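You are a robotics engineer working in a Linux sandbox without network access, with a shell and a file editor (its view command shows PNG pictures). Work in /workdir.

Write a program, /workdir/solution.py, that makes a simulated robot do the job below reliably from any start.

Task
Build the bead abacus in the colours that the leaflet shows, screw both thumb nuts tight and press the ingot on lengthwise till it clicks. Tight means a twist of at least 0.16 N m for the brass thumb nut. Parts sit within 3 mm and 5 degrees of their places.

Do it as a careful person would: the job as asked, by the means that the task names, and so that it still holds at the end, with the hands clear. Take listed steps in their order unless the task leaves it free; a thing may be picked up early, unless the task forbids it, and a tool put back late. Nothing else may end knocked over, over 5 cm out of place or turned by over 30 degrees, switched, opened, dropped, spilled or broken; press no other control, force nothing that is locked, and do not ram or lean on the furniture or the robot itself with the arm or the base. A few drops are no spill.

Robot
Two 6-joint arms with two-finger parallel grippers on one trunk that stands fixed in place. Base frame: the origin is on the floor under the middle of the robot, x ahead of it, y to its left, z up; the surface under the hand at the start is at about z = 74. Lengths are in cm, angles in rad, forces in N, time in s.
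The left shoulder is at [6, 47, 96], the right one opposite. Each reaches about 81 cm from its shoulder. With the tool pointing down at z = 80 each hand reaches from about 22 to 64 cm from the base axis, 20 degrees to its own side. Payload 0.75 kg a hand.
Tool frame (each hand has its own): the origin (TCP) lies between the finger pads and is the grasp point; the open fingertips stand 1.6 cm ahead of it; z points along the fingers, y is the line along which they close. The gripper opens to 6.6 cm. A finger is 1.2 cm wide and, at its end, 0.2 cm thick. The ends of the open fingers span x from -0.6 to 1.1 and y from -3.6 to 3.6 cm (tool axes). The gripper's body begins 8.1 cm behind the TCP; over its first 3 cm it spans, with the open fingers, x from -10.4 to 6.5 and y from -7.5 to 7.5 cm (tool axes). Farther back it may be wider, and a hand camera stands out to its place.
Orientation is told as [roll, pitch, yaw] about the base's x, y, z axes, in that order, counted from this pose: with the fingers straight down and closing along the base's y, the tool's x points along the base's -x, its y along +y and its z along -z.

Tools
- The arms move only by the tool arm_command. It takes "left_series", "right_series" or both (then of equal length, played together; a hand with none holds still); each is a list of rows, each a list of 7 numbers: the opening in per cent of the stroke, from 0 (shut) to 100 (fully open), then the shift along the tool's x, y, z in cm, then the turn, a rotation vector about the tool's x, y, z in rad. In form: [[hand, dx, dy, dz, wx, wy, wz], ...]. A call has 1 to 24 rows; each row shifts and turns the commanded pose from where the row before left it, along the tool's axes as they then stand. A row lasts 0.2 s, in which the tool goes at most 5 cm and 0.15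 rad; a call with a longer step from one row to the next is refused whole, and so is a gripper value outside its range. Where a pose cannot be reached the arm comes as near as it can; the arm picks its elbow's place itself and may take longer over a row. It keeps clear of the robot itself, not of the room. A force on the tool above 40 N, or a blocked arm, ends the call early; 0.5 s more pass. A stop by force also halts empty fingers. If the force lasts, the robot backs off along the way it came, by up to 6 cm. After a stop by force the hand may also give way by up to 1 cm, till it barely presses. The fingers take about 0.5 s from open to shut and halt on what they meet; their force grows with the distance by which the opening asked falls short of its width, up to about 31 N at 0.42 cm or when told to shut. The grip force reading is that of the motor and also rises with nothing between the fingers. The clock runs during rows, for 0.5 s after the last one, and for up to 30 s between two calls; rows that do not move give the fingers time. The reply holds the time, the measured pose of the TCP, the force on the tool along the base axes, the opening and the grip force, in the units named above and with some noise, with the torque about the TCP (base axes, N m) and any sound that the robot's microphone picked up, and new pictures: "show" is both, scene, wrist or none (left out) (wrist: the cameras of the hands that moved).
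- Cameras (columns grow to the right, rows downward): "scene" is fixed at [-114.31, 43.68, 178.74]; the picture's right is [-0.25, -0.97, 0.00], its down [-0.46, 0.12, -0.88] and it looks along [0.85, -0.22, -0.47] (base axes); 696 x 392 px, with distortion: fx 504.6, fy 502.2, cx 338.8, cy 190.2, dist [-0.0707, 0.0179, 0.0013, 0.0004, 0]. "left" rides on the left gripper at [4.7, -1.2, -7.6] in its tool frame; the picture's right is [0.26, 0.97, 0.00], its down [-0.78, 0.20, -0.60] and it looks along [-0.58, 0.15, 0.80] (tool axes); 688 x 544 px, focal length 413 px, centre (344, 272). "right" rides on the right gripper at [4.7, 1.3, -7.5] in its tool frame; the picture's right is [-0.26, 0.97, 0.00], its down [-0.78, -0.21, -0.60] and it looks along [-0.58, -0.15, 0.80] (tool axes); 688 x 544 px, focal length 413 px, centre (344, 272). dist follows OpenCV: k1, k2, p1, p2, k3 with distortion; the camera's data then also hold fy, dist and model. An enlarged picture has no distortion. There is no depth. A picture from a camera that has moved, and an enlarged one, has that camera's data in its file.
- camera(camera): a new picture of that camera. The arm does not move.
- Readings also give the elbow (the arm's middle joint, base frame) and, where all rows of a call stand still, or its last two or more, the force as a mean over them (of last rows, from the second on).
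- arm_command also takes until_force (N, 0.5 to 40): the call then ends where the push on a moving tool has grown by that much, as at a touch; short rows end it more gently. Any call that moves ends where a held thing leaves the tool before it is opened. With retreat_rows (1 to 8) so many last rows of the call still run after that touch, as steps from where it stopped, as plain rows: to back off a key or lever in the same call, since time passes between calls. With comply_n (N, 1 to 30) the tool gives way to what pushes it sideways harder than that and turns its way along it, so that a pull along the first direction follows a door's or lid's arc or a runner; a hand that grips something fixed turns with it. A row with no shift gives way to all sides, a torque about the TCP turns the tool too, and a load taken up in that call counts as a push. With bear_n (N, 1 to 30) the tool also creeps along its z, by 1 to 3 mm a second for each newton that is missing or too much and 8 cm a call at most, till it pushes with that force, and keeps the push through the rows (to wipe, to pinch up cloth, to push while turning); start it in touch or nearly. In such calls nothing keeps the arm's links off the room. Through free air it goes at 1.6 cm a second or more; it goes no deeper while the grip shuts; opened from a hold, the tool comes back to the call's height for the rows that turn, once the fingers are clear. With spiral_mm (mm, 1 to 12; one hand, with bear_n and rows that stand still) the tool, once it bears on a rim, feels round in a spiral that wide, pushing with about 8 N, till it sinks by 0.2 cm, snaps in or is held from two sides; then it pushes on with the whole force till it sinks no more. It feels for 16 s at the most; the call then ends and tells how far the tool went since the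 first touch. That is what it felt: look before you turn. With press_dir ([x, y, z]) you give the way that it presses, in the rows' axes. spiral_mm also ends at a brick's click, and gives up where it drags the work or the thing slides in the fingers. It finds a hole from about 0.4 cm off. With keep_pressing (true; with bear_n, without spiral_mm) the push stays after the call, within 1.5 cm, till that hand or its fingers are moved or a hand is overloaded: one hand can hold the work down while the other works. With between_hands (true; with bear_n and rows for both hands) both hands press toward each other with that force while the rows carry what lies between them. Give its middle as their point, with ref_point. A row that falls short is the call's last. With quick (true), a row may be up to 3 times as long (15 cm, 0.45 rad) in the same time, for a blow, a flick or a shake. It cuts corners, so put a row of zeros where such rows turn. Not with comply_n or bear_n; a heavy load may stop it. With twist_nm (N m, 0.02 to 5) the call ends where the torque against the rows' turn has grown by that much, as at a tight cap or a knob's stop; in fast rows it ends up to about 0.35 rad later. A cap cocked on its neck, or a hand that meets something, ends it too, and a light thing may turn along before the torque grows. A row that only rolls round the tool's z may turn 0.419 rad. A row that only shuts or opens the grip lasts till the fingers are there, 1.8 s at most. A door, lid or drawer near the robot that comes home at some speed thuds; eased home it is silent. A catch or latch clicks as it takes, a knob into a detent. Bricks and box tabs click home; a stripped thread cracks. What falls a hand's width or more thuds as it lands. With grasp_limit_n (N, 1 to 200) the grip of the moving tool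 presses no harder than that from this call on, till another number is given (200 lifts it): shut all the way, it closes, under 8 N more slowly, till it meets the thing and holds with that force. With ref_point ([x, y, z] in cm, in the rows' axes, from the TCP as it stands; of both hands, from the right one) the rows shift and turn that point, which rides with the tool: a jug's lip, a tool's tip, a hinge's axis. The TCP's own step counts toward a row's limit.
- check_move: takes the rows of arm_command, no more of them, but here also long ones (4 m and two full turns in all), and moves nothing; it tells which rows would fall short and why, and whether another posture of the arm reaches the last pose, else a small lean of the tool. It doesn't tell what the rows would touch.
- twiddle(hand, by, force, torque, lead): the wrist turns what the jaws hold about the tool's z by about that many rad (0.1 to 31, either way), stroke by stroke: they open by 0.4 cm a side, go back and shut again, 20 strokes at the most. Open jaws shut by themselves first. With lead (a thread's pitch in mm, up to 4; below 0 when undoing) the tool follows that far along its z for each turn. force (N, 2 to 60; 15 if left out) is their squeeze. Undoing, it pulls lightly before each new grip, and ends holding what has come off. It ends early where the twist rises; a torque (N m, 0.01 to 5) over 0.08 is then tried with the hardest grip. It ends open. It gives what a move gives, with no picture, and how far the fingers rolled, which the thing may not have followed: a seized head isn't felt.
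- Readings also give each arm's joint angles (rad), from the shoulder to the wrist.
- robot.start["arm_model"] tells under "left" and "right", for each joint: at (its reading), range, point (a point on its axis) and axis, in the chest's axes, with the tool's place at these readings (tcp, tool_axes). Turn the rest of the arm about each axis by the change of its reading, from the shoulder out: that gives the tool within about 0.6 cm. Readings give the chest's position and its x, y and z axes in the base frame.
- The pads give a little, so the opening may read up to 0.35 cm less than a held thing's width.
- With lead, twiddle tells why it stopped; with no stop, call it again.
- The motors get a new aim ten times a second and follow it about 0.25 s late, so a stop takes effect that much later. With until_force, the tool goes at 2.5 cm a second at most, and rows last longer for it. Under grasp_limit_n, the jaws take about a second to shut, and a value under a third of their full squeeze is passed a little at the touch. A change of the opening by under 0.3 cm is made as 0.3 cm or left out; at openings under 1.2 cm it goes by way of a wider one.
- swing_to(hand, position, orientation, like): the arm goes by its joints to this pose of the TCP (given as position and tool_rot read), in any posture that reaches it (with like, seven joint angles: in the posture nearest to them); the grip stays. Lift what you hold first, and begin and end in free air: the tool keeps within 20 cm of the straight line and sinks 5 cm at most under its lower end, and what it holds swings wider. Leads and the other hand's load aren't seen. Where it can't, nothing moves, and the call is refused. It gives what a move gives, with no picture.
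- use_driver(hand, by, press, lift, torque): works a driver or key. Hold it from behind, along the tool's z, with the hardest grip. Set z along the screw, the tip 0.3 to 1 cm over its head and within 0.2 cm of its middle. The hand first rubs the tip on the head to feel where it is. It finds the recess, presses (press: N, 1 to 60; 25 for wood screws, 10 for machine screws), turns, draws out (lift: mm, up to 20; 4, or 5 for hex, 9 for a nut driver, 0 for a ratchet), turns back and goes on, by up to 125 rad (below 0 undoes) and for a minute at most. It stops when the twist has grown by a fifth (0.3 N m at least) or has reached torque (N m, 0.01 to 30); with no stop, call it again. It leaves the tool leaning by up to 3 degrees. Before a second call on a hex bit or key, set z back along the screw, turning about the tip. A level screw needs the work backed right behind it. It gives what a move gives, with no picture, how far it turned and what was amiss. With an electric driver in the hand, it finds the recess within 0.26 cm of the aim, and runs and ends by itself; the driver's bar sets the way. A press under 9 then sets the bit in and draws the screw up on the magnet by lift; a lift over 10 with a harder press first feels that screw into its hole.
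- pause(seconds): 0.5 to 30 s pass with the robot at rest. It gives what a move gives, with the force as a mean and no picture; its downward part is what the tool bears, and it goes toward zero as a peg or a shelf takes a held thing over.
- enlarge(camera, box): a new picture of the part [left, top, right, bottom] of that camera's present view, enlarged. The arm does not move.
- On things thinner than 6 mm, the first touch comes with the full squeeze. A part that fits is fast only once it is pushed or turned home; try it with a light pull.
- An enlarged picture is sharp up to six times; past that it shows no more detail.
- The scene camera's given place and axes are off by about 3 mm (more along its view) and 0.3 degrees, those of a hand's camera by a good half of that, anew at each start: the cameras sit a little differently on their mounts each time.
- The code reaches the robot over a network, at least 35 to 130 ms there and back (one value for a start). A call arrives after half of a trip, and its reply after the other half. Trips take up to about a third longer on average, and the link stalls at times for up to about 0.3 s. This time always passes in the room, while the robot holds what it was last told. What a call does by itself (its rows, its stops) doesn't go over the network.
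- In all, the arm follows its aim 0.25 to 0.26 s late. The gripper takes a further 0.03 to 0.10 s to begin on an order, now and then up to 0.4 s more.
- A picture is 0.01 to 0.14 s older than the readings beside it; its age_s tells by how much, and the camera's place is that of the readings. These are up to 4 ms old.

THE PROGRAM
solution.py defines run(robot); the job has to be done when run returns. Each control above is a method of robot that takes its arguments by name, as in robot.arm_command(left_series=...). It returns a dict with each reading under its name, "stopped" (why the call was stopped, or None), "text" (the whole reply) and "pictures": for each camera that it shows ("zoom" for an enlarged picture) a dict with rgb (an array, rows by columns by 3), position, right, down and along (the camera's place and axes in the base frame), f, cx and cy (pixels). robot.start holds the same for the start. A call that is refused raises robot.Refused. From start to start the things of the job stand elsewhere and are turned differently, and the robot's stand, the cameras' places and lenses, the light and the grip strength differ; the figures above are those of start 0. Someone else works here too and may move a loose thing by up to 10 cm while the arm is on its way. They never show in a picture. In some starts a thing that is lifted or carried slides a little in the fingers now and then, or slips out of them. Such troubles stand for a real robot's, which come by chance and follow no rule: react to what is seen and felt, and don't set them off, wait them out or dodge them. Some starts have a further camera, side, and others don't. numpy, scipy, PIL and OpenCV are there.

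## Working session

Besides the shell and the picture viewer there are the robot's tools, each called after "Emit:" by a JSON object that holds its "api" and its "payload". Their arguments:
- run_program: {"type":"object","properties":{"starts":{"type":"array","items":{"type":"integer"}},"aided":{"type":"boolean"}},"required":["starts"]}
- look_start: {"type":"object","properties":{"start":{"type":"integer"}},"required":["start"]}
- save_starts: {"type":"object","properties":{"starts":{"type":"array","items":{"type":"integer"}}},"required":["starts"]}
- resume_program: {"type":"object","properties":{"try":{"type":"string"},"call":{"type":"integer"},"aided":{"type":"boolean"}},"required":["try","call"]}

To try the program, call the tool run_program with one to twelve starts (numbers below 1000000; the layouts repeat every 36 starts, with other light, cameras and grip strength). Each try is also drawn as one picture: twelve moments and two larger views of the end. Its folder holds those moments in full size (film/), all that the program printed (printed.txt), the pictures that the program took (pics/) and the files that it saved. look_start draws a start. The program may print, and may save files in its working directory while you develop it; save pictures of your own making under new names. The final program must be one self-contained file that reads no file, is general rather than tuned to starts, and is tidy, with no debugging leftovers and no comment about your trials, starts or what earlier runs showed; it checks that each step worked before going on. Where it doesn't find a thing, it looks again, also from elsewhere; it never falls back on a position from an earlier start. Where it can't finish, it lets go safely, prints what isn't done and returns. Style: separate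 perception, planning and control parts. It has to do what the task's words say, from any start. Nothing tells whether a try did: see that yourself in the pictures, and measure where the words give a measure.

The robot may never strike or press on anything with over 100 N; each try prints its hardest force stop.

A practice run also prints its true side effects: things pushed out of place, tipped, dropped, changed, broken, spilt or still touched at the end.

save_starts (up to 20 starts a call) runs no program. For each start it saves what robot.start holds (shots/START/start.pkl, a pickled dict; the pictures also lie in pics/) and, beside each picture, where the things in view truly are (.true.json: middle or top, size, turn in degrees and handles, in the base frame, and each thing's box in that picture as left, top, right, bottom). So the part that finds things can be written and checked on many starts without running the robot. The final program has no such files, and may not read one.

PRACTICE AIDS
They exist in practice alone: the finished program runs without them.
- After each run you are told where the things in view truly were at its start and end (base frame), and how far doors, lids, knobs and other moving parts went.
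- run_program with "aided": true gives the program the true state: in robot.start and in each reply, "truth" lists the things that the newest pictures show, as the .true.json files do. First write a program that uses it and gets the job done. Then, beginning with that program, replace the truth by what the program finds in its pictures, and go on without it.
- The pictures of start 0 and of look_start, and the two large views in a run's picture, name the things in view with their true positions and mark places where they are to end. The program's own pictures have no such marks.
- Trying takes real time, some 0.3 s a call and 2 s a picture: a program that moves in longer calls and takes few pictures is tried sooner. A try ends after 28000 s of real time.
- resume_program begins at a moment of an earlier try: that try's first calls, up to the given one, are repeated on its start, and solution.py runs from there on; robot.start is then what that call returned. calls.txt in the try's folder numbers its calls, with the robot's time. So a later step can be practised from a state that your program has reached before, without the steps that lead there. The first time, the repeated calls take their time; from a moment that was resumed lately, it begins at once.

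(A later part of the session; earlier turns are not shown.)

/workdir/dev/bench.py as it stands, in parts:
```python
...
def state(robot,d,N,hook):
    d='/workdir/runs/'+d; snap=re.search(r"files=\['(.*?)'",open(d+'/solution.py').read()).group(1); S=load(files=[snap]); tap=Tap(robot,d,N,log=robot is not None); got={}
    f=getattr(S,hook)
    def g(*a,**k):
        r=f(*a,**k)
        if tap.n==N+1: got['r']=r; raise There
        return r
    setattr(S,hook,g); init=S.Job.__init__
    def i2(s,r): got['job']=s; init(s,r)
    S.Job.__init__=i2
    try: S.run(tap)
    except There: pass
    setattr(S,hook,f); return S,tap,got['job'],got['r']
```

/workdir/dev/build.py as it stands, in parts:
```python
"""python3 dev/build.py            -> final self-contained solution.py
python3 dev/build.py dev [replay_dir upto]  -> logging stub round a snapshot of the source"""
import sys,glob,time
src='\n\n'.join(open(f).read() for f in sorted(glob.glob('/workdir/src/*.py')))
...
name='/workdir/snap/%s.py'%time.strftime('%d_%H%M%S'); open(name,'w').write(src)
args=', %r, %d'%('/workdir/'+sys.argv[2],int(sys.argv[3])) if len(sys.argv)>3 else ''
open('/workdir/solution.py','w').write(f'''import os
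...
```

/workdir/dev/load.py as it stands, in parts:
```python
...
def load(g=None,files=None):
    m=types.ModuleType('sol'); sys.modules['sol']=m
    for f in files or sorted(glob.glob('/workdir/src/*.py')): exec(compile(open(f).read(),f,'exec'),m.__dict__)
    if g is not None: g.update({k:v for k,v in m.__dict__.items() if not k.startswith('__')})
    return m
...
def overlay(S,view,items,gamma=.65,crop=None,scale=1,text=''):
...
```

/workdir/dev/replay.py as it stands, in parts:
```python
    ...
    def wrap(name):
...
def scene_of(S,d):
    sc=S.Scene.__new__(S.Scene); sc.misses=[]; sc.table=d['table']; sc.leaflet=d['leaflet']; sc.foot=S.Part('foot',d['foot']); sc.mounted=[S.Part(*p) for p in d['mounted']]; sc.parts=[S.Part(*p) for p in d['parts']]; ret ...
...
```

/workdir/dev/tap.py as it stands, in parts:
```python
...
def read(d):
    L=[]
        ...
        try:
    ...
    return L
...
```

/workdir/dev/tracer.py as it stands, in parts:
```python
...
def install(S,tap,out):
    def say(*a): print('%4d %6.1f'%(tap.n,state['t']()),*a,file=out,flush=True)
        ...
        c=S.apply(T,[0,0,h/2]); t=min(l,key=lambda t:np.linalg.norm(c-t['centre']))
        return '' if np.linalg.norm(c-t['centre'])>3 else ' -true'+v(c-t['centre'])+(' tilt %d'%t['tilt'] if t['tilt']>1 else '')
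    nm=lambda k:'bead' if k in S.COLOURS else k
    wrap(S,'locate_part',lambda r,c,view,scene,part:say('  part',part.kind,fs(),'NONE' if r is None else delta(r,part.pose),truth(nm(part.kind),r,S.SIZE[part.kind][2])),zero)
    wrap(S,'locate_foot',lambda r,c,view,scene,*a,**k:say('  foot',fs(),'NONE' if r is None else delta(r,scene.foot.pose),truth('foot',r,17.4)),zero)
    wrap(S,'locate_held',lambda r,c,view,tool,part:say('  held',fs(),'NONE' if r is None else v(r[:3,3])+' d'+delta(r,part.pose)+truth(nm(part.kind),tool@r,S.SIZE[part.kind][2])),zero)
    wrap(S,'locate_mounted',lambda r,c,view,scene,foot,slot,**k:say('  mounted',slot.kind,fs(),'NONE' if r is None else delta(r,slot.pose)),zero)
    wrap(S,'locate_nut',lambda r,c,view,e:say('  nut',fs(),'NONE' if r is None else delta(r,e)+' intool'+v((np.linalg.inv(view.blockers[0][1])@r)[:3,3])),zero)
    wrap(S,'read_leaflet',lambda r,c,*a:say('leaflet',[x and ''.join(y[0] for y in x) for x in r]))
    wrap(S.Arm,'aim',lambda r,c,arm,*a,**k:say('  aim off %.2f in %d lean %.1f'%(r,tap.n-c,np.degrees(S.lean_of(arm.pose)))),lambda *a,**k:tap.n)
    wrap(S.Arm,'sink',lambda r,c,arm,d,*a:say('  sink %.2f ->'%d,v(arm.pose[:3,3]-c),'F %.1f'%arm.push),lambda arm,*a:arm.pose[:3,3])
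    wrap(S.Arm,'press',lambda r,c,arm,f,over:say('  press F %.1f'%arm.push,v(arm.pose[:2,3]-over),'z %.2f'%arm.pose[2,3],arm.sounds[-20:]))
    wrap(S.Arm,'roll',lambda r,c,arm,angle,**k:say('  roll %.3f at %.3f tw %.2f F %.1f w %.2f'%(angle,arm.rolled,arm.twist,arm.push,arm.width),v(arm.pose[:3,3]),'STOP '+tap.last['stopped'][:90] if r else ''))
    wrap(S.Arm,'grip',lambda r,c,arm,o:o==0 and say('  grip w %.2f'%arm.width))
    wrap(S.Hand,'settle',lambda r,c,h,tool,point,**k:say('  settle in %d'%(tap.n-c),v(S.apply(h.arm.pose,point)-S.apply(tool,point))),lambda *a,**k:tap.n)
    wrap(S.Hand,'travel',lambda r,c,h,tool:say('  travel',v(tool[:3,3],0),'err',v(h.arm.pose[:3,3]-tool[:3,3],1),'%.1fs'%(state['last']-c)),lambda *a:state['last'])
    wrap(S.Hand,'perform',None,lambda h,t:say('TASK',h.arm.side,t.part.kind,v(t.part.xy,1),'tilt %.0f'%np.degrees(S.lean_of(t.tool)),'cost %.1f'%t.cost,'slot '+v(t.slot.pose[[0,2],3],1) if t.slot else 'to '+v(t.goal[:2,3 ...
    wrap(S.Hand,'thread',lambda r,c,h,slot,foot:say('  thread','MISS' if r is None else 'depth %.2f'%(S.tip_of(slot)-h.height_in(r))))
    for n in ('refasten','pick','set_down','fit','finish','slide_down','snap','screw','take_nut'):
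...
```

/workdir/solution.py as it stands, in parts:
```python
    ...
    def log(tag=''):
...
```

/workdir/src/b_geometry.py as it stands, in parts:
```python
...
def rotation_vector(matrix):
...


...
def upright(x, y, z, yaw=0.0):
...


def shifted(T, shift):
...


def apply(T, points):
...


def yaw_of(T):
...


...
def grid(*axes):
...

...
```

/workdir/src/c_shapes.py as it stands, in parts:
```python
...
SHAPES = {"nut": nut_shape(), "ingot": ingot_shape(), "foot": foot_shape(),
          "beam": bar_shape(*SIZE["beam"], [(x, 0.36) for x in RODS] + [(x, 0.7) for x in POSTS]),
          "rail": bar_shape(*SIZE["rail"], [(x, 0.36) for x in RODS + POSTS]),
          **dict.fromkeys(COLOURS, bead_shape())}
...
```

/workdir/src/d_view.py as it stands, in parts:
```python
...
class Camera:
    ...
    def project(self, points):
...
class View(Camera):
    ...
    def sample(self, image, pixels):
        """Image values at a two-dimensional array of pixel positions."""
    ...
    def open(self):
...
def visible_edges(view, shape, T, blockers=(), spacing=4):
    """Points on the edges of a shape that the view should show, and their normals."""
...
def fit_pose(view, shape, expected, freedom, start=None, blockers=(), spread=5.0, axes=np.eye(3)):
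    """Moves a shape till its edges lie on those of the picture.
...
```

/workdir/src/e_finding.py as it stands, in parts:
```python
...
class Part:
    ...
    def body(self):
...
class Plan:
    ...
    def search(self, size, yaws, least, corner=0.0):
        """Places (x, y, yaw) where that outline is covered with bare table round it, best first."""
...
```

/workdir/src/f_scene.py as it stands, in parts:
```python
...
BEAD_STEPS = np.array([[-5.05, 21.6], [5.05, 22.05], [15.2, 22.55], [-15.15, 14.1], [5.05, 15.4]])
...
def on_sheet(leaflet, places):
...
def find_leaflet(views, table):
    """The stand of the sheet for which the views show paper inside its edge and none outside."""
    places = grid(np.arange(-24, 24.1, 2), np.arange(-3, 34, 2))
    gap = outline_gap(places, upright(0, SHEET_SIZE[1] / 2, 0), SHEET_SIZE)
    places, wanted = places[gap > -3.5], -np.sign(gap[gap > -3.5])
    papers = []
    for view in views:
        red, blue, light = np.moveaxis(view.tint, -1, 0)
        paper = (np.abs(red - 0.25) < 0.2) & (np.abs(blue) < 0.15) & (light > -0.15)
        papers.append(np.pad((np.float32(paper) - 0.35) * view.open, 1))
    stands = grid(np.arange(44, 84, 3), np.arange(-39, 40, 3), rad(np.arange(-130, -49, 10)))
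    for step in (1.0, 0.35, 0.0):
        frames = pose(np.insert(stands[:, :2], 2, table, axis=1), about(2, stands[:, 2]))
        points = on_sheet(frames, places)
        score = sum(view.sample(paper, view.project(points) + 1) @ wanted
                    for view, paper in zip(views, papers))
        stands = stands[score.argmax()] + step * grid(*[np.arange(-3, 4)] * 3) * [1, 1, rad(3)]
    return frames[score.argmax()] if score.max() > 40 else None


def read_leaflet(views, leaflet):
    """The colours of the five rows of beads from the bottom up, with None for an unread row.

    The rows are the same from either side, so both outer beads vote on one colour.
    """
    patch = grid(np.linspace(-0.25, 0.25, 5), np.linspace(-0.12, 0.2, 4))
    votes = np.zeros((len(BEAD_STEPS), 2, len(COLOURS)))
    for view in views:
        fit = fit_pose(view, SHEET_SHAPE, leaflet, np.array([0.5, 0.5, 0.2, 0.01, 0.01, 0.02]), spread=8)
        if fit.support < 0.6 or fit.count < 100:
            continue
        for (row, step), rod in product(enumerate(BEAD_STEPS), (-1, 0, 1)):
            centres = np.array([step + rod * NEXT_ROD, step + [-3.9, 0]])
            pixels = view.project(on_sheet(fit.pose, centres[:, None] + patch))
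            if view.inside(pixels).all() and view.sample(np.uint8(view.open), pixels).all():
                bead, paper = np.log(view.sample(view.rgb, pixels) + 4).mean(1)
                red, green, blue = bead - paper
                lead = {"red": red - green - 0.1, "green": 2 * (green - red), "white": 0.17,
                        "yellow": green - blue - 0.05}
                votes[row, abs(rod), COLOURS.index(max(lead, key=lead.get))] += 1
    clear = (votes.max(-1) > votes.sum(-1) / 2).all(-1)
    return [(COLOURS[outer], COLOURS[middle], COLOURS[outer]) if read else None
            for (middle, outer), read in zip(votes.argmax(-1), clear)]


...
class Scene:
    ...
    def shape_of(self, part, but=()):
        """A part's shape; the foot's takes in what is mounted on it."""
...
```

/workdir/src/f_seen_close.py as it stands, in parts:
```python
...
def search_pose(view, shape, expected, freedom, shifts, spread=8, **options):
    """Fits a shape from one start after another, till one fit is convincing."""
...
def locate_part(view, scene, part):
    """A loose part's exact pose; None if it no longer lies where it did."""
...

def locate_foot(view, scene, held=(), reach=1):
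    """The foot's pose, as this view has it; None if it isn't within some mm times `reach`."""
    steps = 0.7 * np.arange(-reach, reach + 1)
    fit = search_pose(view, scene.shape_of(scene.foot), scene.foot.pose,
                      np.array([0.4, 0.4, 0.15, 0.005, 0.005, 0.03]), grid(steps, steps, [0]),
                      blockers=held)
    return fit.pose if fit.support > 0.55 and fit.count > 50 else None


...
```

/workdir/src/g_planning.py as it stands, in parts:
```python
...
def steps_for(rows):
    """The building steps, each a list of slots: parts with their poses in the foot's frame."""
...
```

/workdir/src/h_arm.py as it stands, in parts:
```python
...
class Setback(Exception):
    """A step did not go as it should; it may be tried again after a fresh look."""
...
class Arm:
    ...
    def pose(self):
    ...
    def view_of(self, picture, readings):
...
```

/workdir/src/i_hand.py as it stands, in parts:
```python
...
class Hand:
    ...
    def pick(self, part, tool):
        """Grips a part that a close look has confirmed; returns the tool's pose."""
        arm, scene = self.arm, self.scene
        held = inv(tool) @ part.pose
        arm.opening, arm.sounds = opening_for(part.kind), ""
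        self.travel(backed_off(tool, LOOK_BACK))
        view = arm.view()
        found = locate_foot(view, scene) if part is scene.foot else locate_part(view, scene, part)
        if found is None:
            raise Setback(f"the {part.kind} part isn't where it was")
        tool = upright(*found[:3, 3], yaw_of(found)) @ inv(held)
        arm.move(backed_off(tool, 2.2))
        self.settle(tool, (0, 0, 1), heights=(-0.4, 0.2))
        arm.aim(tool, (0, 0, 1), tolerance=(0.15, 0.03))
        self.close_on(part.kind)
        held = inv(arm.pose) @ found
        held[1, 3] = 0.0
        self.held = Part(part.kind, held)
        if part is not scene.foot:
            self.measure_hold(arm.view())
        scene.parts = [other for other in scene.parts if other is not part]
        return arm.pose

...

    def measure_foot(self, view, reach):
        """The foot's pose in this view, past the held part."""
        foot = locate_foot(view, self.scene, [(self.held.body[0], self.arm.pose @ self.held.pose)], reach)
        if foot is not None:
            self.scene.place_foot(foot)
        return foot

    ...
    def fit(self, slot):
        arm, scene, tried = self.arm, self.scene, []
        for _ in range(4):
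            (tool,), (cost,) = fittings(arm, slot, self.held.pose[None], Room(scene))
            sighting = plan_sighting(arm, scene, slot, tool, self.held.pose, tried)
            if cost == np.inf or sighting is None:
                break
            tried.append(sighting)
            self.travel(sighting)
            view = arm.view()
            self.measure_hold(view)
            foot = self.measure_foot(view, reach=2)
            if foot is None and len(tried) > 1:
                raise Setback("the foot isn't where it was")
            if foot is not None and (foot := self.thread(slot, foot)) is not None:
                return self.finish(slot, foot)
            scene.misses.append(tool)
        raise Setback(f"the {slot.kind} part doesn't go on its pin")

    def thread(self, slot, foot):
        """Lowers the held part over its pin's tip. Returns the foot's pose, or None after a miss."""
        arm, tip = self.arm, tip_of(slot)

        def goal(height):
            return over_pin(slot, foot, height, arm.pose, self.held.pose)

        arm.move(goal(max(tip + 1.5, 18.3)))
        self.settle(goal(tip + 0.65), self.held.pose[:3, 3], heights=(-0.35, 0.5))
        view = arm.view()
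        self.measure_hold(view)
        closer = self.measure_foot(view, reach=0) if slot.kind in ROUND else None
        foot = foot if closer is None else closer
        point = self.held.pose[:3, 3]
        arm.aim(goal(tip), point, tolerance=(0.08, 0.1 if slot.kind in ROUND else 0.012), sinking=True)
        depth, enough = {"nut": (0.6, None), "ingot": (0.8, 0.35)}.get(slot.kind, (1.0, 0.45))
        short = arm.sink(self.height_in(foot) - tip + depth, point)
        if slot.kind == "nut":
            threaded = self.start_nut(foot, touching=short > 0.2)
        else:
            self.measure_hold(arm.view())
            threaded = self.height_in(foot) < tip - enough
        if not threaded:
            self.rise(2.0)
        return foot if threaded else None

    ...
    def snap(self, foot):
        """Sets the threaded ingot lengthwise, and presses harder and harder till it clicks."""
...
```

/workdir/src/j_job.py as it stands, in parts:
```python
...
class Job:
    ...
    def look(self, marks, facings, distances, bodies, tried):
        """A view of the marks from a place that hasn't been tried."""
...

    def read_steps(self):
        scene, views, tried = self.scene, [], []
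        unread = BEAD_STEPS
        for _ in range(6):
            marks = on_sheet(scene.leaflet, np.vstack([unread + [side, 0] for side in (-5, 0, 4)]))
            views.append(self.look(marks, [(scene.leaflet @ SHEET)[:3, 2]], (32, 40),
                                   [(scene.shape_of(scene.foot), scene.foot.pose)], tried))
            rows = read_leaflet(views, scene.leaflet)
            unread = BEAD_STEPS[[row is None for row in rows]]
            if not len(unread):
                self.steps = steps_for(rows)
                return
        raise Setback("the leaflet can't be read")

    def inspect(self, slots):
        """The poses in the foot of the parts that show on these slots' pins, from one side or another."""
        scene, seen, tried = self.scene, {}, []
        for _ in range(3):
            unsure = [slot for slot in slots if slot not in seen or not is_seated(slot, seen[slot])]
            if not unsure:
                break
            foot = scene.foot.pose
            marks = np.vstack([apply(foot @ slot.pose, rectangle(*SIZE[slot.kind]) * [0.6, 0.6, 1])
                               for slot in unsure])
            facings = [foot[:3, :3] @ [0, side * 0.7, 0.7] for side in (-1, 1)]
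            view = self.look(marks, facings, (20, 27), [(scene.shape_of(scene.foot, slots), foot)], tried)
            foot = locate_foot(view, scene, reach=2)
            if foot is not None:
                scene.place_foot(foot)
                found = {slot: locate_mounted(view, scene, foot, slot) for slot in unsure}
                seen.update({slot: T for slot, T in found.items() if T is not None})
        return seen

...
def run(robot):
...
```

View /workdir/tmp/l7.png

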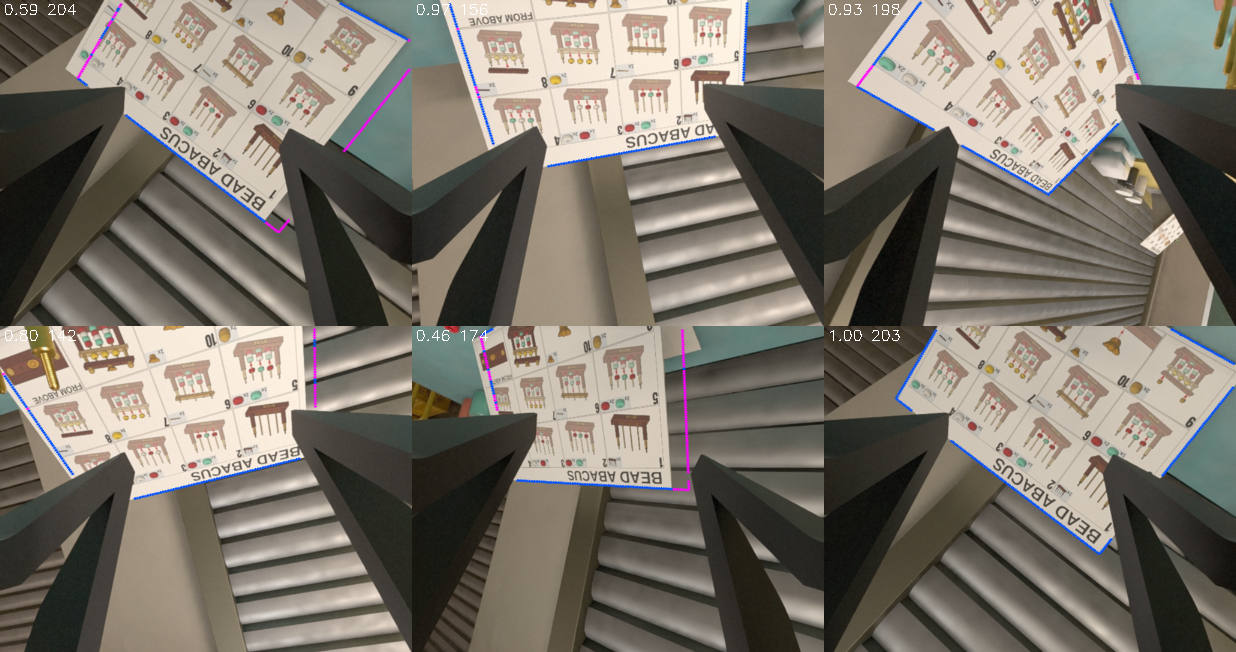

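```bash
cd /workdir && python3 - <<'E'
def sub(f,a,b,cnt=1):
    s=open(f).read(); assert s.count(a)>=1,(f,a); open(f,'w').write(s.replace(a,b,cnt))
F='src/f_scene.py'
sub(F,'''def read_leaflet(views, leaflet):
    """The colours of the five rows of beads from the bottom up, with None for an unread row.

''','''def locate_leaflet(view, leaflet):
    """The leaflet's exact pose, by an outline that parts paper from the rest, as printed lines don't."""
    best, best_share = None, 0.75
    for shift in (0, -1.2, 1.2, -2.4, 2.4):
        fit = fit_pose(view, SHEET_SHAPE, leaflet @ upright(shift, 0, 0),
                       np.array([0.5, 0.5, 0.2, 0.01, 0.01, 0.02]), spread=8)
        if fit.support > 0.6 and fit.count > 100:
            points, normals = visible_edges(view, SHEET_SHAPE, fit.pose)
            across = view.project(points)[:, None] + normals[:, None] * [[-3.5], [3.5]]
            steps = np.diff(np.log(view.sample(view.rgb, across) + 4), axis=1)[:, 0]
            if (share := np.mean(norm(steps, axis=1) > 0.15)) > best_share:
                best, best_share = fit.pose, share
    return best


def read_leaflet(sights):
    """The colours of the five rows of beads from the bottom up, with None for an unread row.

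    Each sight is a view with the leaflet's pose in it.
''')
sub(F,'''    for view in views:
        fit = fit_pose(view, SHEET_SHAPE, leaflet, np.array([0.5, 0.5, 0.2, 0.01, 0.01, 0.02]), spread=8)
        if fit.support < 0.6 or fit.count < 100:
            continue
        for (row''','''    for view, leaflet in sights:
        for (row''')
sub(F,'on_sheet(fit.pose, centres','on_sheet(leaflet, centres')
J='src/j_job.py'
s=open(J).read(); a=s.index('    def read_steps'); b=s.index('    def inspect')
s=s[:a]+'''    def read_steps(self):
        """Reads the leaflet, till all rows are clear and agree with the beads on the table."""
        scene, sights, tried = self.scene, [], []
        unread, beads = BEAD_STEPS, Counter(part.kind for part in scene.parts if part.kind in COLOURS)
        for _ in range(6):
            marks = on_sheet(scene.leaflet, np.vstack([unread + [side, 0] for side in (-5, 0, 4)]))
            view = self.look(marks, [(scene.leaflet @ SHEET)[:3, 2]], (32, 40),
                             [(scene.shape_of(scene.foot), scene.foot.pose)], tried)
            if (leaflet := locate_leaflet(view, scene.leaflet)) is not None:
                sights.append((view, leaflet))
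            rows = read_leaflet(sights)
            if all(rows) and not beads - Counter(sum(rows, ())):
                self.steps = steps_for(rows)
                return
            unread = BEAD_STEPS if all(rows) else BEAD_STEPS[[row is None for row in rows]]
        raise Setback("the leaflet can't be read")

'''+s[b:]
open(J,'w').write(s)
H='src/i_hand.py'
sub(H,'''        held = inv(arm.pose) @ found
        held[1, 3] = 0.0
''','''        if part.kind in BARS:               # one that lies askew swings into line with the fingers
            grip = pose(apply(arm.pose, (0, 0, 1)))
            found = grip @ upright(0, 0, 0, wrap(yaw_of(tool) - yaw_of(found), np.pi)) @ inv(grip) @ found
        held = inv(arm.pose) @ found
        held[1, 3] = 0.0
''')
E
cat > tmp/l8.py <<'E'
import sys,re; sys.path.insert(0,'/workdir/dev')
from load import *; from tap import *; import replay
N=load(); cases=[]
for d in ['018_start%d'%s for s in (1,3,5,7,8,10)]+['017_start100']:
    d='runs/'+d; snap=re.search(r"files=\['(.*?)'",open(d+'/solution.py').read()); 
    if not snap: continue
    S=load(files=[snap.group(1)]); tap=Tap(None,d,log=False); f=S.read_leaflet
    def g(views,leaflet):
        v=views[-1]; c,p=next(iter(tap.old[tap.n-1][2]['pictures'].items())); r=f(views,leaflet)
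        cases.append(dict(d=d,pic=p,frame=v.frame,tool=v.blockers[0][1],width=6.6,L=leaflet))
        if all(r): raise End('ok')
        return r
    S.read_leaflet=g
    try: S.run(tap)
    except End as e: pass
pickle.dump(cases,open('tmp/leaf_cases.pkl','wb'))
E
cat > tmp/l9.py <<'E'
import sys,re; sys.path.insert(0,'/workdir/dev')
from load import *; import replay
S=load()
for c in pickle.load(open('tmp/leaf_cases.pkl','rb')):
    v=replay.view_of(S,c)
    for dx in (0,1.5,-1.5):
        T=S.locate_leaflet(v,c['L']@S.upright(dx,0,0))
        print(c['d'][9:] if dx==0 else '','-' if T is None else '%.1f %s'%((np.linalg.inv(c['L'])@T)[0,3],' '.join('?' if x is None else ''.join(y[0] for y in x) for x in S.read_leaflet([(v,T)]))),end=' |')
    print()
E
export OMP_NUM_THREADS=1; time python3 tmp/l8.py; python3 tmp/l9.py
```

```text
Setback: the leaflet can't be read
start1 -0.5 rgr wrw gwg rgr yyy | -0.5 rgr wrw gwg rgr yyy | -0.5 rgr wrw gwg rgr yyy |
start3 0.1 rgr wrw gwg ? yyy | 0.1 rgr wrw gwg ? yyy | 0.1 rgr wrw gwg ? yyy |
start3 0.3 rgr ? ? rgr yyy | 0.3 rgr ? ? rgr yyy | 0.2 rgr ? ? rgr yyy |
start5 0.5 rgr wrw gwg rgr yyy | 0.5 rgr wrw gwg rgr yyy | 0.5 rgr wrw gwg rgr yyy |
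start7 2.0 rgr wrw gwg rgr yyy | 2.0 rgr wrw gwg rgr yyy | 2.0 rgr wrw gwg rgr yyy |
start7 2.1 rgr wrw gwg rgr yyy | 2.1 rgr wrw gwg rgr yyy | 2.1 rgr wrw gwg rgr yyy |
start7 2.1 rgr wrw gwg rgr yyy | 2.1 rgr wrw gwg rgr yyy | 1.2 www www wgw ? www |
start7 2.0 rgr wrw ? rgr yyy | 2.0 rgr wrw ? rgr yyy | 2.0 rgr wrw ? rgr yyy |
start7 2.1 rgr wrw ? rgr yyy | 2.3 rgr wrw ? rgr yyy | 2.1 rgr wrw ? rgr yyy |
start7 2.0 rgr ? ? rgr yyy | 2.0 rgr ? ? rgr yyy | 2.0 rgr ? ? rgr yyy |
start7 -0.0 rgr wrw gwg rgr yyy | -0.0 rgr wrw gwg rgr yyy | -0.1 rgr wrw gwg rgr yyy |
start8 0.1 rgr wrw gwg rgr yyy | 0.1 rgr wrw gwg rgr yyy | 0.1 rgr wrw gwg rgr yyy |
start10 0.0 rgr wrw gwg rgr yyy | 0.0 rgr wrw gwg rgr yyy | 0.0 rgr wrw gwg rgr yyy |
start100 0.1 rgr wrw gwg rgr yyy | 0.1 rgr wrw gwg rgr yyy | 0.0 rgr wrw gwg rgr yyy |
real	0m50.669s
user	0m50.465s
sys	0m0.891s
```

```bash
cd /workdir && cat > tmp/f7.py <<'E'
import sys,re; sys.path.insert(0,'/workdir/dev')
from load import *; import replay
S=load(); ims=[]
for c in pickle.load(open('runs/018_start7/cases.pkl','rb')):
    if c['name']=='locate_foot' and c['n'] in (557,560):
        v=replay.view_of(S,c); sc=replay.scene_of(S,c['args'][0]); held=[(S.SHAPES['nut'],c['args'][1][0])]
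        sh=sc.shape_of(sc.foot); T=c['r'] if c['r'] is not None else sc.foot.pose
        ims.append(overlay(S,v,[(sh,T,held)],text=str(c['n'])))
        for dz in (0,-.3,-.6,.3):
            f=S.search_pose(v,sh,S.shifted(sc.foot.pose,dz*S.UP),np.array([0.4, 0.4, 0.15, 0.005, 0.005, 0.03]),S.grid([-.7,0,.7],[-.7,0,.7],[0]),blockers=held); print(c['n'],dz,'%.2f'%f.support,f.pose[:3,3])
        f=S.search_pose(v,sh,sc.foot.pose,np.array([0.4, 0.4, 0.3, 0.03, 0.03, 0.03]),S.grid([-.7,0,.7],[-.7,0,.7],[0]),blockers=held); print('free','%.2f'%f.support,f.pose[:3,3],np.degrees(S.rotation_vector(f.pose[:3,:3]@sc.foot.pose[:3,:3].T)))
cv2.imwrite('tmp/f7.png',np.hstack(ims))
E
python3 tmp/f7.py
```

```text
557 0 0.57 [27.77  0.3  74.31]
557 -0.3 0.85 [27.76  0.06 73.44]
557 -0.6 0.84 [27.75  0.05 73.41]
557 0.3 0.57 [27.79  0.37 74.6 ]
free 0.57 [27.84  0.33 74.45] [-0.49 -0.73 -0.18]
560 0 0.55 [27.6   0.78 73.69]
560 -0.3 0.57 [27.61  0.73 73.61]
560 -0.6 0.82 [27.73  0.05 73.48]
560 0.3 0.58 [27.67  0.26 74.16]
free 0.57 [27.95  0.05 73.53] [-0.59 -2.21  0.08]
```

View /workdir/tmp/f7.png

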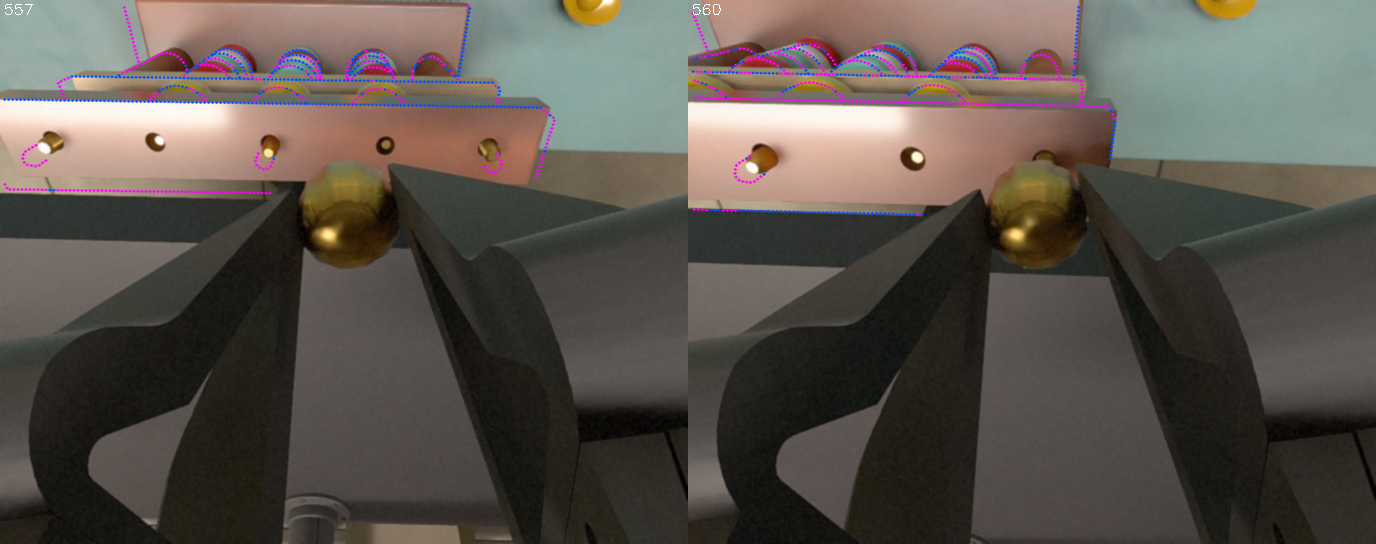

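```bash
cd /workdir && python3 - <<'E'
def sub(f,a,b,cnt=1):
    s=open(f).read(); assert s.count(a)>=1,(f,a); open(f,'w').write(s.replace(a,b,cnt))
C='src/f_seen_close.py'
sub(C,'''def locate_foot(view, scene, held=(), reach=1):
    """The foot's pose, as this view has it; None if it isn't within some mm times `reach`."""
    steps = 0.7 * np.arange(-reach, reach + 1)
    fit = search_pose(view, scene.shape_of(scene.foot), scene.foot.pose,
                      np.array([0.4, 0.4, 0.15, 0.005, 0.005, 0.03]), grid(steps, steps, [0]),
                      blockers=held)
''','''def locate_foot(view, scene, expected, held=(), reach=2):
    """The foot's pose, as this view has it; None if it isn't within some mm times `reach`."""
    steps = 0.7 * np.arange(-reach, reach + 1)
    shifts = grid(steps, steps, [-0.45, 0, 0.45] if reach else [0])
    fit = search_pose(view, scene.shape_of(scene.foot), expected,
                      np.array([0.4, 0.4, 0.15, 0.005, 0.005, 0.03]),
                      shifts[norm(shifts, axis=1) <= 0.81 * reach], blockers=held)
''')
H='src/i_hand.py'
sub(H,'''        found = locate_foot(view, scene) if part is scene.foot else locate_part(view, scene, part)
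''','''        found = locate_foot(view, scene, part.pose) if part is scene.foot else locate_part(view, scene, part)
''')
sub(H,'''    def measure_foot(self, view, reach):
        """The foot's pose in this view, past the held part."""
        foot = locate_foot(view, self.scene, [(self.held.body[0], self.arm.pose @ self.held.pose)], reach)
''','''    def measure_foot(self, view, expected, reach):
        """The foot's pose in this view, past the held part."""
        held = (SHAPES[self.held.kind], self.arm.pose @ self.held.pose)
        foot = locate_foot(view, self.scene, expected, [held], reach)
''')
sub(H,'self.measure_foot(view, reach=2)','self.measure_foot(view, scene.foot.pose, reach=2)')
sub(H,'self.measure_foot(view, reach=0)','self.measure_foot(view, foot, reach=0)')
sub('src/j_job.py','locate_foot(view, scene, reach=2)','locate_foot(view, scene, foot)')
T='dev/tracer.py'
sub(T,"lambda r,c,arm,d,*a:say('  sink","lambda r,c,arm,d,*a:say('  sink")
sub(T,"    wrap(S,'read_leaflet'","    wrap(S,'came_along',lambda r,c,b,a,*x:say('  CAUGHT' if r else '  MISS loose','rise %.2f'%(a.eye[2]-b.eye[2])))\n    wrap(S.Hand,'tighten',lambda r,c,h:say('  TIGHTEN %.2f'%r))\n    wrap(S,'read_leaflet'")
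s=open('dev/build.py').read()
s=s.replace("args=', %r, %d'","skip=int(os.environ.get('SKIP',0))\nargs=', %r, %d'").replace("import sys,glob,time","import sys,glob,time,os").replace("    try: S.run(tap)","    init=S.Job.__init__\n    def skipping(j,r): init(j,r); j.steps_done={skip}\n    S.Job.__init__=skipping\n    try: S.run(tap)")
open('dev/build.py','w').write(s)
E
grep -n "\.body" src/*.py; grep -n "class Part" -A32 src/e_finding.py src/c_shapes.py | head -50; SKIP=6 python3 dev/build.py dev; cat solution.py
```

```text
src/e_finding.py:15:class Part:
src/e_finding.py-16-    kind: str
src/e_finding.py-17-    pose: np.ndarray
src/e_finding.py-18-
src/e_finding.py-19-    @property
src/e_finding.py-20-    def body(self):
src/e_finding.py-21-        return SHAPES[self.kind], self.pose
src/e_finding.py-22-
src/e_finding.py-23-    @property
src/e_finding.py-24-    def xy(self):
src/e_finding.py-25-        return self.pose[:2, 3]
src/e_finding.py-26-
src/e_finding.py-27-    @property
src/e_finding.py-28-    def middle(self):
src/e_finding.py-29-        return apply(self.pose, UP * SIZE[self.kind][2] / 2)
src/e_finding.py-30-
src/e_finding.py-31-    @property
src/e_finding.py-32-    def outline(self):
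src/e_finding.py-33-        """Points close together on its footprint."""
src/e_finding.py-34-        length, width, _ = SIZE[self.kind]
src/e_finding.py-35-        local = grid(np.linspace(-length / 2, length / 2, int(length) + 1),
src/e_finding.py-36-                     np.linspace(-width / 2, width / 2, int(width) + 1), [0.0])
src/e_finding.py-37-        return apply(self.pose, local)[:, :2]
src/e_finding.py-38-
src/e_finding.py-39-    def gap(self, xy):
src/e_finding.py-40-        return outline_gap(xy, self.pose, SIZE[self.kind], corner_of(self.kind))
src/e_finding.py-41-
src/e_finding.py-42-
src/e_finding.py-43-def on_table(shift, turn=0.0):
src/e_finding.py-44-    """The freedom of something that lies flat."""
src/e_finding.py-45-    return np.array([shift, shift, 0, 0, 0, turn])
src/e_finding.py-46-
src/e_finding.py-47-
/workdir/snap/26_175706.py
import os
os.environ['OMP_NUM_THREADS']=os.environ['OPENBLAS_NUM_THREADS']='1'
import sys; sys.path.insert(0,'/workdir/dev')
from load import load
from tap import Tap
import tracer,traceback
def run(robot):
    S=load(files=['/workdir/snap/26_175706.py']); tap=Tap(robot); out=open('trace.txt','w'); tracer.install(S,tap,out)
    init=S.Job.__init__
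    def skipping(j,r): init(j,r); j.steps_done=6
    S.Job.__init__=skipping
    try: S.run(tap)
    except BaseException: traceback.print_exc(file=out); out.flush(); print('CRASH')
```

Emit:
{"api": "run_program", "payload": {"starts": [2,4,6,9,11,12], "aided": true}}

```text
start 2: the program ran to its end; ended at 1616 s after 890 calls; force stops 0; side effects: abacus bead00 on the floor; abacus bead31 on the floor; abacus ingot on the floor; abacus nut0 is still touched; picture: runs/021_start2/film.png
truly, at the start (base frame, cm): abacus foot middle [44.3, 8.6, 82.7], turned -91.0 degrees; abacus bead middle [30.1, 3.6, 74.8], turned -127.0 degrees; abacus bead middle [37.9, 31.4, 74.8], turned -2.0 degrees; abacus bead middle [30.8, 46.6, 74.8], turned 107.0 degrees; abacus bead middle [56.7, -13.7, 74.8], turned -168.0 degrees; abacus bead middle [41.5, 23.4, 74.8], turned -38.0 degrees; abacus bead middle [54.7, 2.5, 74.8], turned 71.0 degrees; abacus bead middle [56.7, 24.3, 74.8], turned 134.0 degrees; abacus bead middle [31.2, 12.3, 74.8], turned 177.0 degrees; abacus bead middle [28.1, -13.0, 74.8], turned -30.0 degrees; abacus bead middle [53.8, 10.7, 74.8], turned 68.0 degrees; abacus bead middle [24.7, -3.6, 74.8], turned -156.0 degrees; abacus bead middle [35.2, 21.5, 74.8], turned 123.0 degrees; abacus beam middle [47.7, 32.7, 74.6], turned -88.0 degrees; abacus top rail middle [44.0, -25.1, 74.7], turned 178.0 degrees; brass thumb nut middle [37.0, 36.4, 75.1], turned -134.0 degrees
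truly, at the end (base frame, cm): abacus foot middle [19.2, -15.5, 82.7], turned 87.0 degrees; abacus bead middle [16.7, -37.1, 0.8], turned 132.0 degrees; abacus bead middle [37.9, 31.4, 74.8], turned -2.0 degrees; abacus bead middle [56.7, -13.7, 74.8], turned -168.0 degrees; abacus bead middle [41.5, 23.4, 74.8], turned -38.0 degrees; abacus bead middle [54.7, 2.5, 74.8], turned 71.0 degrees; abacus bead middle [56.7, 24.3, 74.8], turned 134.0 degrees; abacus bead middle [31.7, 15.9, 74.8], turned -166.0 degrees; abacus bead middle [53.8, 10.7, 74.8], turned 68.0 degrees; abacus bead middle [34.6, -26.8, 74.8], turned 129.0 degrees; abacus bead middle [35.2, 21.5, 74.8], turned 123.0 degrees; abacus beam middle [47.7, 32.7, 74.6], turned -88.0 degrees; abacus top rail middle [19.1, -15.5, 89.9], turned 87.0 degrees; brass thumb nut middle [19.6, -7.2, 91.7], turned 16.0 degrees
Setback: the nut doesn't show on its stud
Setback: the fingers didn't close on the nut
Setback: the fingers didn't close on the nut
Setback: the right hand doesn't get to where it should
Setback: a part is missing or out of reach
Not done: the thumb nuts, the ingot

start 4: the program ran to its end; ended at 1674 s after 913 calls; force stops 0; side effects: none; picture: runs/021_start4/film.png
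truly, at the start (base frame, cm): abacus foot middle [46.4, -4.2, 82.7], turned -95.0 degrees; abacus bead middle [48.4, 11.5, 74.8], turned -36.0 degrees; abacus bead middle [26.5, 2.6, 74.8], turned -55.0 degrees; abacus bead middle [64.5, 18.3, 74.8], turned 34.0 degrees; abacus bead middle [40.6, -23.4, 74.8], turned -106.0 degrees; abacus bead middle [32.8, -3.1, 74.8], turned -155.0 degrees; abacus bead middle [58.6, -15.6, 74.8], turned -171.0 degrees; abacus bead middle [56.2, 4.2, 74.8], turned 148.0 degrees; abacus bead middle [28.0, 17.7, 74.8], turned -152.0 degrees; abacus bead middle [25.8, 31.1, 74.8], turned 61.0 degrees; abacus bead middle [49.9, -23.0, 74.8], turned 4.0 degrees; abacus bead middle [30.2, -14.6, 74.8], turned 105.0 degrees; abacus bead middle [41.8, 12.3, 74.8], turned -161.0 degrees; abacus bead middle [56.1, 28.0, 74.8], turned 170.0 degrees; abacus bead middle [54.4, -9.1, 74.8], turned 162.0 degrees; abacus bead middle [43.3, 18.4, 74.8], turned 7.0 degrees
truly, at the end (base frame, cm): abacus foot middle [30.3, 7.0, 82.7], turned -109.0 degrees; abacus bead middle [48.4, 11.5, 74.8], turned -36.0 degrees; abacus bead middle [36.6, -15.9, 74.8], turned -68.0 degrees; abacus bead middle [64.5, 18.3, 74.8], turned 34.0 degrees; abacus bead middle [40.6, -23.4, 74.8], turned -106.0 degrees; abacus bead middle [34.3, -22.0, 74.8], turned -169.0 degrees; abacus bead middle [58.6, -15.6, 74.8], turned -171.0 degrees; abacus bead middle [56.2, 4.2, 74.8], turned 148.0 degrees; abacus bead middle [28.0, 17.7, 74.8], turned -152.0 degrees; abacus bead middle [25.8, 31.1, 74.8], turned 61.0 degrees; abacus bead middle [49.9, -23.0, 74.8], turned 4.0 degrees; abacus bead middle [30.2, -14.6, 74.8], turned 105.0 degrees; abacus bead middle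 [41.8, 12.3, 74.8], turned -161.0 degrees; abacus bead middle [56.1, 28.0, 74.8], turned 170.0 degrees; abacus bead middle [54.4, -9.1, 74.8], turned 162.0 degrees; abacus bead middle [43.3, 18.4, 74.8], turned 7.0 degrees
Setback: the leaflet can't be read
Setback: the left hand doesn't get to where it should
Setback: the right hand doesn't get to where it should
Setback: the nut doesn't show on its stud
Setback: the nut doesn't show on its stud
Setback: the right hand doesn't get to where it should
Setback: the nut doesn't show on its stud
Not done: the thumb nuts, the ingot

start 6: the program ran to its end; ended at 1805 s after 1019 calls; force stops 0; side effects: abacus bead10 on the floor; abacus bead21 on the floor; abacus bead30 on the floor; abacus nut0 on the floor; picture: runs/021_start6/film.png
truly, at the start (base frame, cm): abacus foot middle [45.8, -7.8, 82.7], turned -90.0 degrees; abacus bead middle [53.7, 16.5, 74.8], turned 20.0 degrees; abacus bead middle [66.4, 17.7, 74.8], turned 89.0 degrees; abacus bead middle [38.2, -10.3, 74.8], turned -66.0 degrees; abacus bead middle [32.7, -25.3, 74.8], turned -163.0 degrees; abacus bead middle [25.6, 17.1, 74.8], turned 34.0 degrees; abacus bead middle [55.0, -18.5, 74.8], turned -141.0 degrees; abacus bead middle [37.5, 5.3, 74.8], turned -125.0 degrees; abacus bead middle [34.8, -4.9, 74.8], turned 177.0 degrees; abacus bead middle [52.9, 7.8, 74.8], turned 27.0 degrees; abacus bead middle [26.9, -11.8, 74.8], turned -127.0 degrees; abacus bead middle [28.1, -34.9, 74.8], turned 165.0 degrees; abacus bead middle [40.2, -39.0, 74.8], turned 139.0 degrees; abacus bead middle [31.1, 6.2, 74.8], turned -19.0 degrees; abacus bead middle [32.1, -47.6, 74.8], turned -127.0 degrees; abacus bead middle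 [60.8, -4.6, 74.8], turned -49.0 degrees
truly, at the end (base frame, cm): abacus foot middle [22.6, -19.5, 82.7], turned 62.0 degrees; abacus bead middle [53.7, 16.5, 74.8], turned 20.0 degrees; abacus bead middle [66.4, 17.7, 74.8], turned 89.0 degrees; abacus bead middle [25.5, -30.4, 74.8], turned -61.0 degrees; abacus bead middle [25.6, 17.1, 74.8], turned 34.0 degrees; abacus bead middle [55.0, -18.5, 74.8], turned -141.0 degrees; abacus bead middle [45.4, -1.1, 74.8], turned -119.0 degrees; abacus bead middle [-31.8, -33.0, 1.3], turned 4.0 degrees; abacus bead middle [52.9, 7.8, 74.8], turned 27.0 degrees; abacus bead middle [89.4, 51.8, 1.3], turned -159.0 degrees; abacus bead middle [28.1, -34.9, 74.8], turned 165.0 degrees; abacus bead middle [40.2, -39.0, 74.8], turned 139.0 degrees; abacus bead middle [37.8, 16.2, 74.8], turned -34.0 degrees; abacus bead middle [32.1, -47.6, 74.8], turned -127.0 degrees; abacus bead middle [60.8, -4.6, 74.8], turned -49.0 degrees; abacus beam middle [44.7, 15.1, 74.6], turned 95.0 degrees
Setback: the nut doesn't show on its stud
Setback: the fingers didn't close on the nut
Setback: a part is missing or out of reach
Setback: a part is missing or out of reach
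Setback: the kit and its leaflet aren't to be seen
Setback: a part is missing or out of reach
Setback: a part is missing or out of reach
Setback: the kit and its leaflet aren't to be seen
Not done: the thumb nuts, the ingot

start 9: the program ran to its end; ended at 1338 s after 751 calls; force stops 0; side effects: none; picture: runs/021_start9/film.png
truly, at the start (base frame, cm): abacus foot middle [52.5, -2.6, 82.7], turned -21.0 degrees; abacus bead middle [33.6, 15.8, 74.8], turned -150.0 degrees; abacus bead middle [63.9, 15.0, 74.8], turned -23.0 degrees; abacus bead middle [44.2, 19.2, 74.8], turned -89.0 degrees; abacus bead middle [25.6, -27.3, 74.8], turned -173.0 degrees; abacus bead middle [64.6, 29.0, 74.8], turned -98.0 degrees; abacus bead middle [37.9, -17.9, 74.8], turned 109.0 degrees; abacus bead middle [42.5, 25.4, 74.8], turned -151.0 degrees; abacus bead middle [51.4, 12.6, 74.8], turned -22.0 degrees; abacus bead middle [28.1, 10.0, 74.8], turned 62.0 degrees; abacus bead middle [46.6, -40.7, 74.8], turned -158.0 degrees; abacus bead middle [25.1, -9.1, 74.8], turned -117.0 degrees; abacus bead middle [26.9, -32.3, 74.8], turned -15.0 degrees; abacus bead middle [26.1, 36.1, 74.8], turned 104.0 degrees; abacus bead middle [36.8, -7.7, 74.8], turned 175.0 degrees; abacus bead middle [36.9, 9.3, 74.8], turned 92.0 degrees
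truly, at the end (base frame, cm): abacus foot middle [26.3, -7.0, 82.6], turned -28.0 degrees; abacus bead middle [33.6, 15.8, 74.8], turned -150.0 degrees; abacus bead middle [63.9, 15.0, 74.8], turned -23.0 degrees; abacus bead middle [44.2, 19.2, 74.8], turned -89.0 degrees; abacus bead middle [25.6, -27.3, 74.8], turned -173.0 degrees; abacus bead middle [64.6, 29.0, 74.8], turned -98.0 degrees; abacus bead middle [37.9, -17.9, 74.8], turned 109.0 degrees; abacus bead middle [42.5, 25.4, 74.8], turned -151.0 degrees; abacus bead middle [51.4, 12.6, 74.8], turned -22.0 degrees; abacus bead middle [28.2, 16.3, 74.8], turned 74.0 degrees; abacus bead middle [46.6, -40.7, 74.8], turned -158.0 degrees; abacus bead middle [32.2, -16.0, 74.8], turned 156.0 degrees; abacus bead middle [26.9, -32.3, 74.8], turned -15.0 degrees; abacus bead middle [26.1, 36.1, 74.8], turned 104.0 degrees; abacus bead middle [46.2, -9.6, 74.8], turned 151.0 degrees; abacus bead middle [46.0, 14.5, 74.8], turned -179.0 degrees
Setback: the rail part isn't where it was
Setback: the left hand doesn't get to where it should
Setback: a part is missing or out of reach
The abacus is built, both nuts are tight and the ingot has clicked.

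start 11: the program ran to its end; ended at 1072 s after 613 calls; force stops 0; side effects: none; picture: runs/021_start11/film.png
truly, at the start (base frame, cm): abacus foot middle [43.9, 24.2, 82.7], turned -83.0 degrees; abacus bead middle [23.3, 29.1, 74.8], turned 132.0 degrees; abacus bead middle [24.2, 18.4, 74.8], turned -49.0 degrees; abacus bead middle [56.1, 18.3, 74.8], turned -75.0 degrees; abacus bead middle [38.6, -2.5, 74.8], turned -174.0 degrees; abacus bead middle [53.8, 31.7, 74.8], turned -53.0 degrees; abacus bead middle [44.8, -6.2, 74.8], turned 179.0 degrees; abacus bead middle [22.7, 38.3, 74.8], turned -113.0 degrees; abacus bead middle [34.1, 31.5, 74.8], turned -158.0 degrees; abacus bead middle [25.5, 47.0, 74.8], turned 4.0 degrees; abacus bead middle [32.9, 3.6, 74.8], turned -9.0 degrees; abacus bead middle [31.4, -13.0, 74.8], turned 89.0 degrees; abacus bead middle [28.8, -3.2, 74.8], turned -164.0 degrees; abacus bead middle [39.0, -21.7, 74.8], turned 104.0 degrees; abacus bead middle [30.0, 19.2, 74.8], turned 13.0 degrees; abacus beam middle [50.6, 41.9, 74.6], turned -25.0 degrees
truly, at the end (base frame, cm): abacus foot middle [24.1, 1.1, 82.7], turned -114.0 degrees; abacus bead middle [23.3, 29.1, 74.8], turned 132.0 degrees; abacus bead middle [24.2, 18.4, 74.8], turned -49.0 degrees; abacus bead middle [56.1, 18.3, 74.8], turned -75.0 degrees; abacus bead middle [38.6, -2.5, 74.8], turned -174.0 degrees; abacus bead middle [53.8, 31.7, 74.8], turned -53.0 degrees; abacus bead middle [44.8, -6.2, 74.8], turned 179.0 degrees; abacus bead middle [22.7, 38.3, 74.8], turned -113.0 degrees; abacus bead middle [34.1, 31.5, 74.8], turned -158.0 degrees; abacus bead middle [25.5, 47.0, 74.8], turned 4.0 degrees;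 abacus bead middle [43.0, -11.6, 74.8], turned -23.0 degrees; abacus bead middle [30.8, -15.7, 74.8], turned 72.0 degrees; abacus bead middle [36.6, -15.9, 74.8], turned -134.0 degrees; abacus bead middle [34.6, 16.5, 74.8], turned -142.0 degrees; abacus bead middle [39.0, -21.7, 74.8], turned 104.0 degrees; abacus bead middle [30.0, 19.2, 74.8], turned 13.0 degrees
Setback: the right hand doesn't get to where it should
The abacus is built, both nuts are tight and the ingot has clicked.

start 12: the program ran to its end; ended at 1817 s after 1012 calls; force stops 0; side effects: none; picture: runs/021_start12/film.png
truly, at the start (base frame, cm): abacus foot middle [52.0, -4.7, 82.7], turned 2.0 degrees; abacus bead middle [55.9, 5.9, 74.8], turned 165.0 degrees; abacus bead middle [33.0, -8.1, 74.8], turned 125.0 degrees; abacus bead middle [60.8, 13.2, 74.8], turned 93.0 degrees; abacus bead middle [26.2, -9.1, 74.8], turned -95.0 degrees; abacus bead middle [38.1, 30.5, 74.8], turned 106.0 degrees; abacus bead middle [35.6, -2.4, 74.8], turned -8.0 degrees; abacus bead middle [62.8, 20.7, 74.8], turned -138.0 degrees; abacus bead middle [29.4, 9.5, 74.8], turned 25.0 degrees; abacus bead middle [30.1, 1.0, 74.8], turned 87.0 degrees; abacus bead middle [39.0, 5.8, 74.8], turned 121.0 degrees; abacus bead middle [34.2, -21.3, 74.8], turned -108.0 degrees; abacus bead middle [66.5, -22.3, 74.8], turned 15.0 degrees; abacus bead middle [25.1, 2.4, 74.8], turned 15.0 degrees; abacus bead middle [39.8, -13.3, 74.8], turned 11.0 degrees; abacus bead middle [33.6, 24.7, 74.8], turned 137.0 degrees
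truly, at the end (base frame, cm): abacus foot middle [33.6, -9.1, 82.7], turned -15.0 degrees; abacus bead middle [55.9, 5.9, 74.8], turned 165.0 degrees; abacus bead middle [40.2, -19.7, 74.8], turned 66.0 degrees; abacus bead middle [60.8, 13.2, 74.8], turned 93.0 degrees; abacus bead middle [33.9, -15.9, 74.8], turned -96.0 degrees; abacus bead middle [38.1, 30.5, 74.8], turned 106.0 degrees; abacus bead middle [36.6, -15.2, 74.8], turned -37.0 degrees; abacus bead middle [62.8, 20.7, 74.8], turned -138.0 degrees; abacus bead middle [39.9, 12.2, 74.8], turned 69.0 degrees; abacus bead middle [35.8, 16.3, 74.8], turned 42.0 degrees; abacus bead middle [44.1, 1.5, 74.8], turned 150.0 degrees; abacus bead middle [34.2, -21.3, 74.8], turned -108.0 degrees; abacus bead middle [66.5, -22.3, 74.8], turned 15.0 degrees; abacus bead middle [30.0, 16.2, 74.8], turned 118.0 degrees; abacus bead middle [39.2, -15.9, 74.8], turned 8.0 degrees; abacus bead middle [33.6, 24.7, 74.8], turned 137.0 degrees
Setback: the nut doesn't show on its stud
Setback: the right hand doesn't get to where it should
Setback: the nut doesn't show on its stud
Setback: the nut part isn't where it was
The abacus is built, both nuts are tight and the ingot has clicked.
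```

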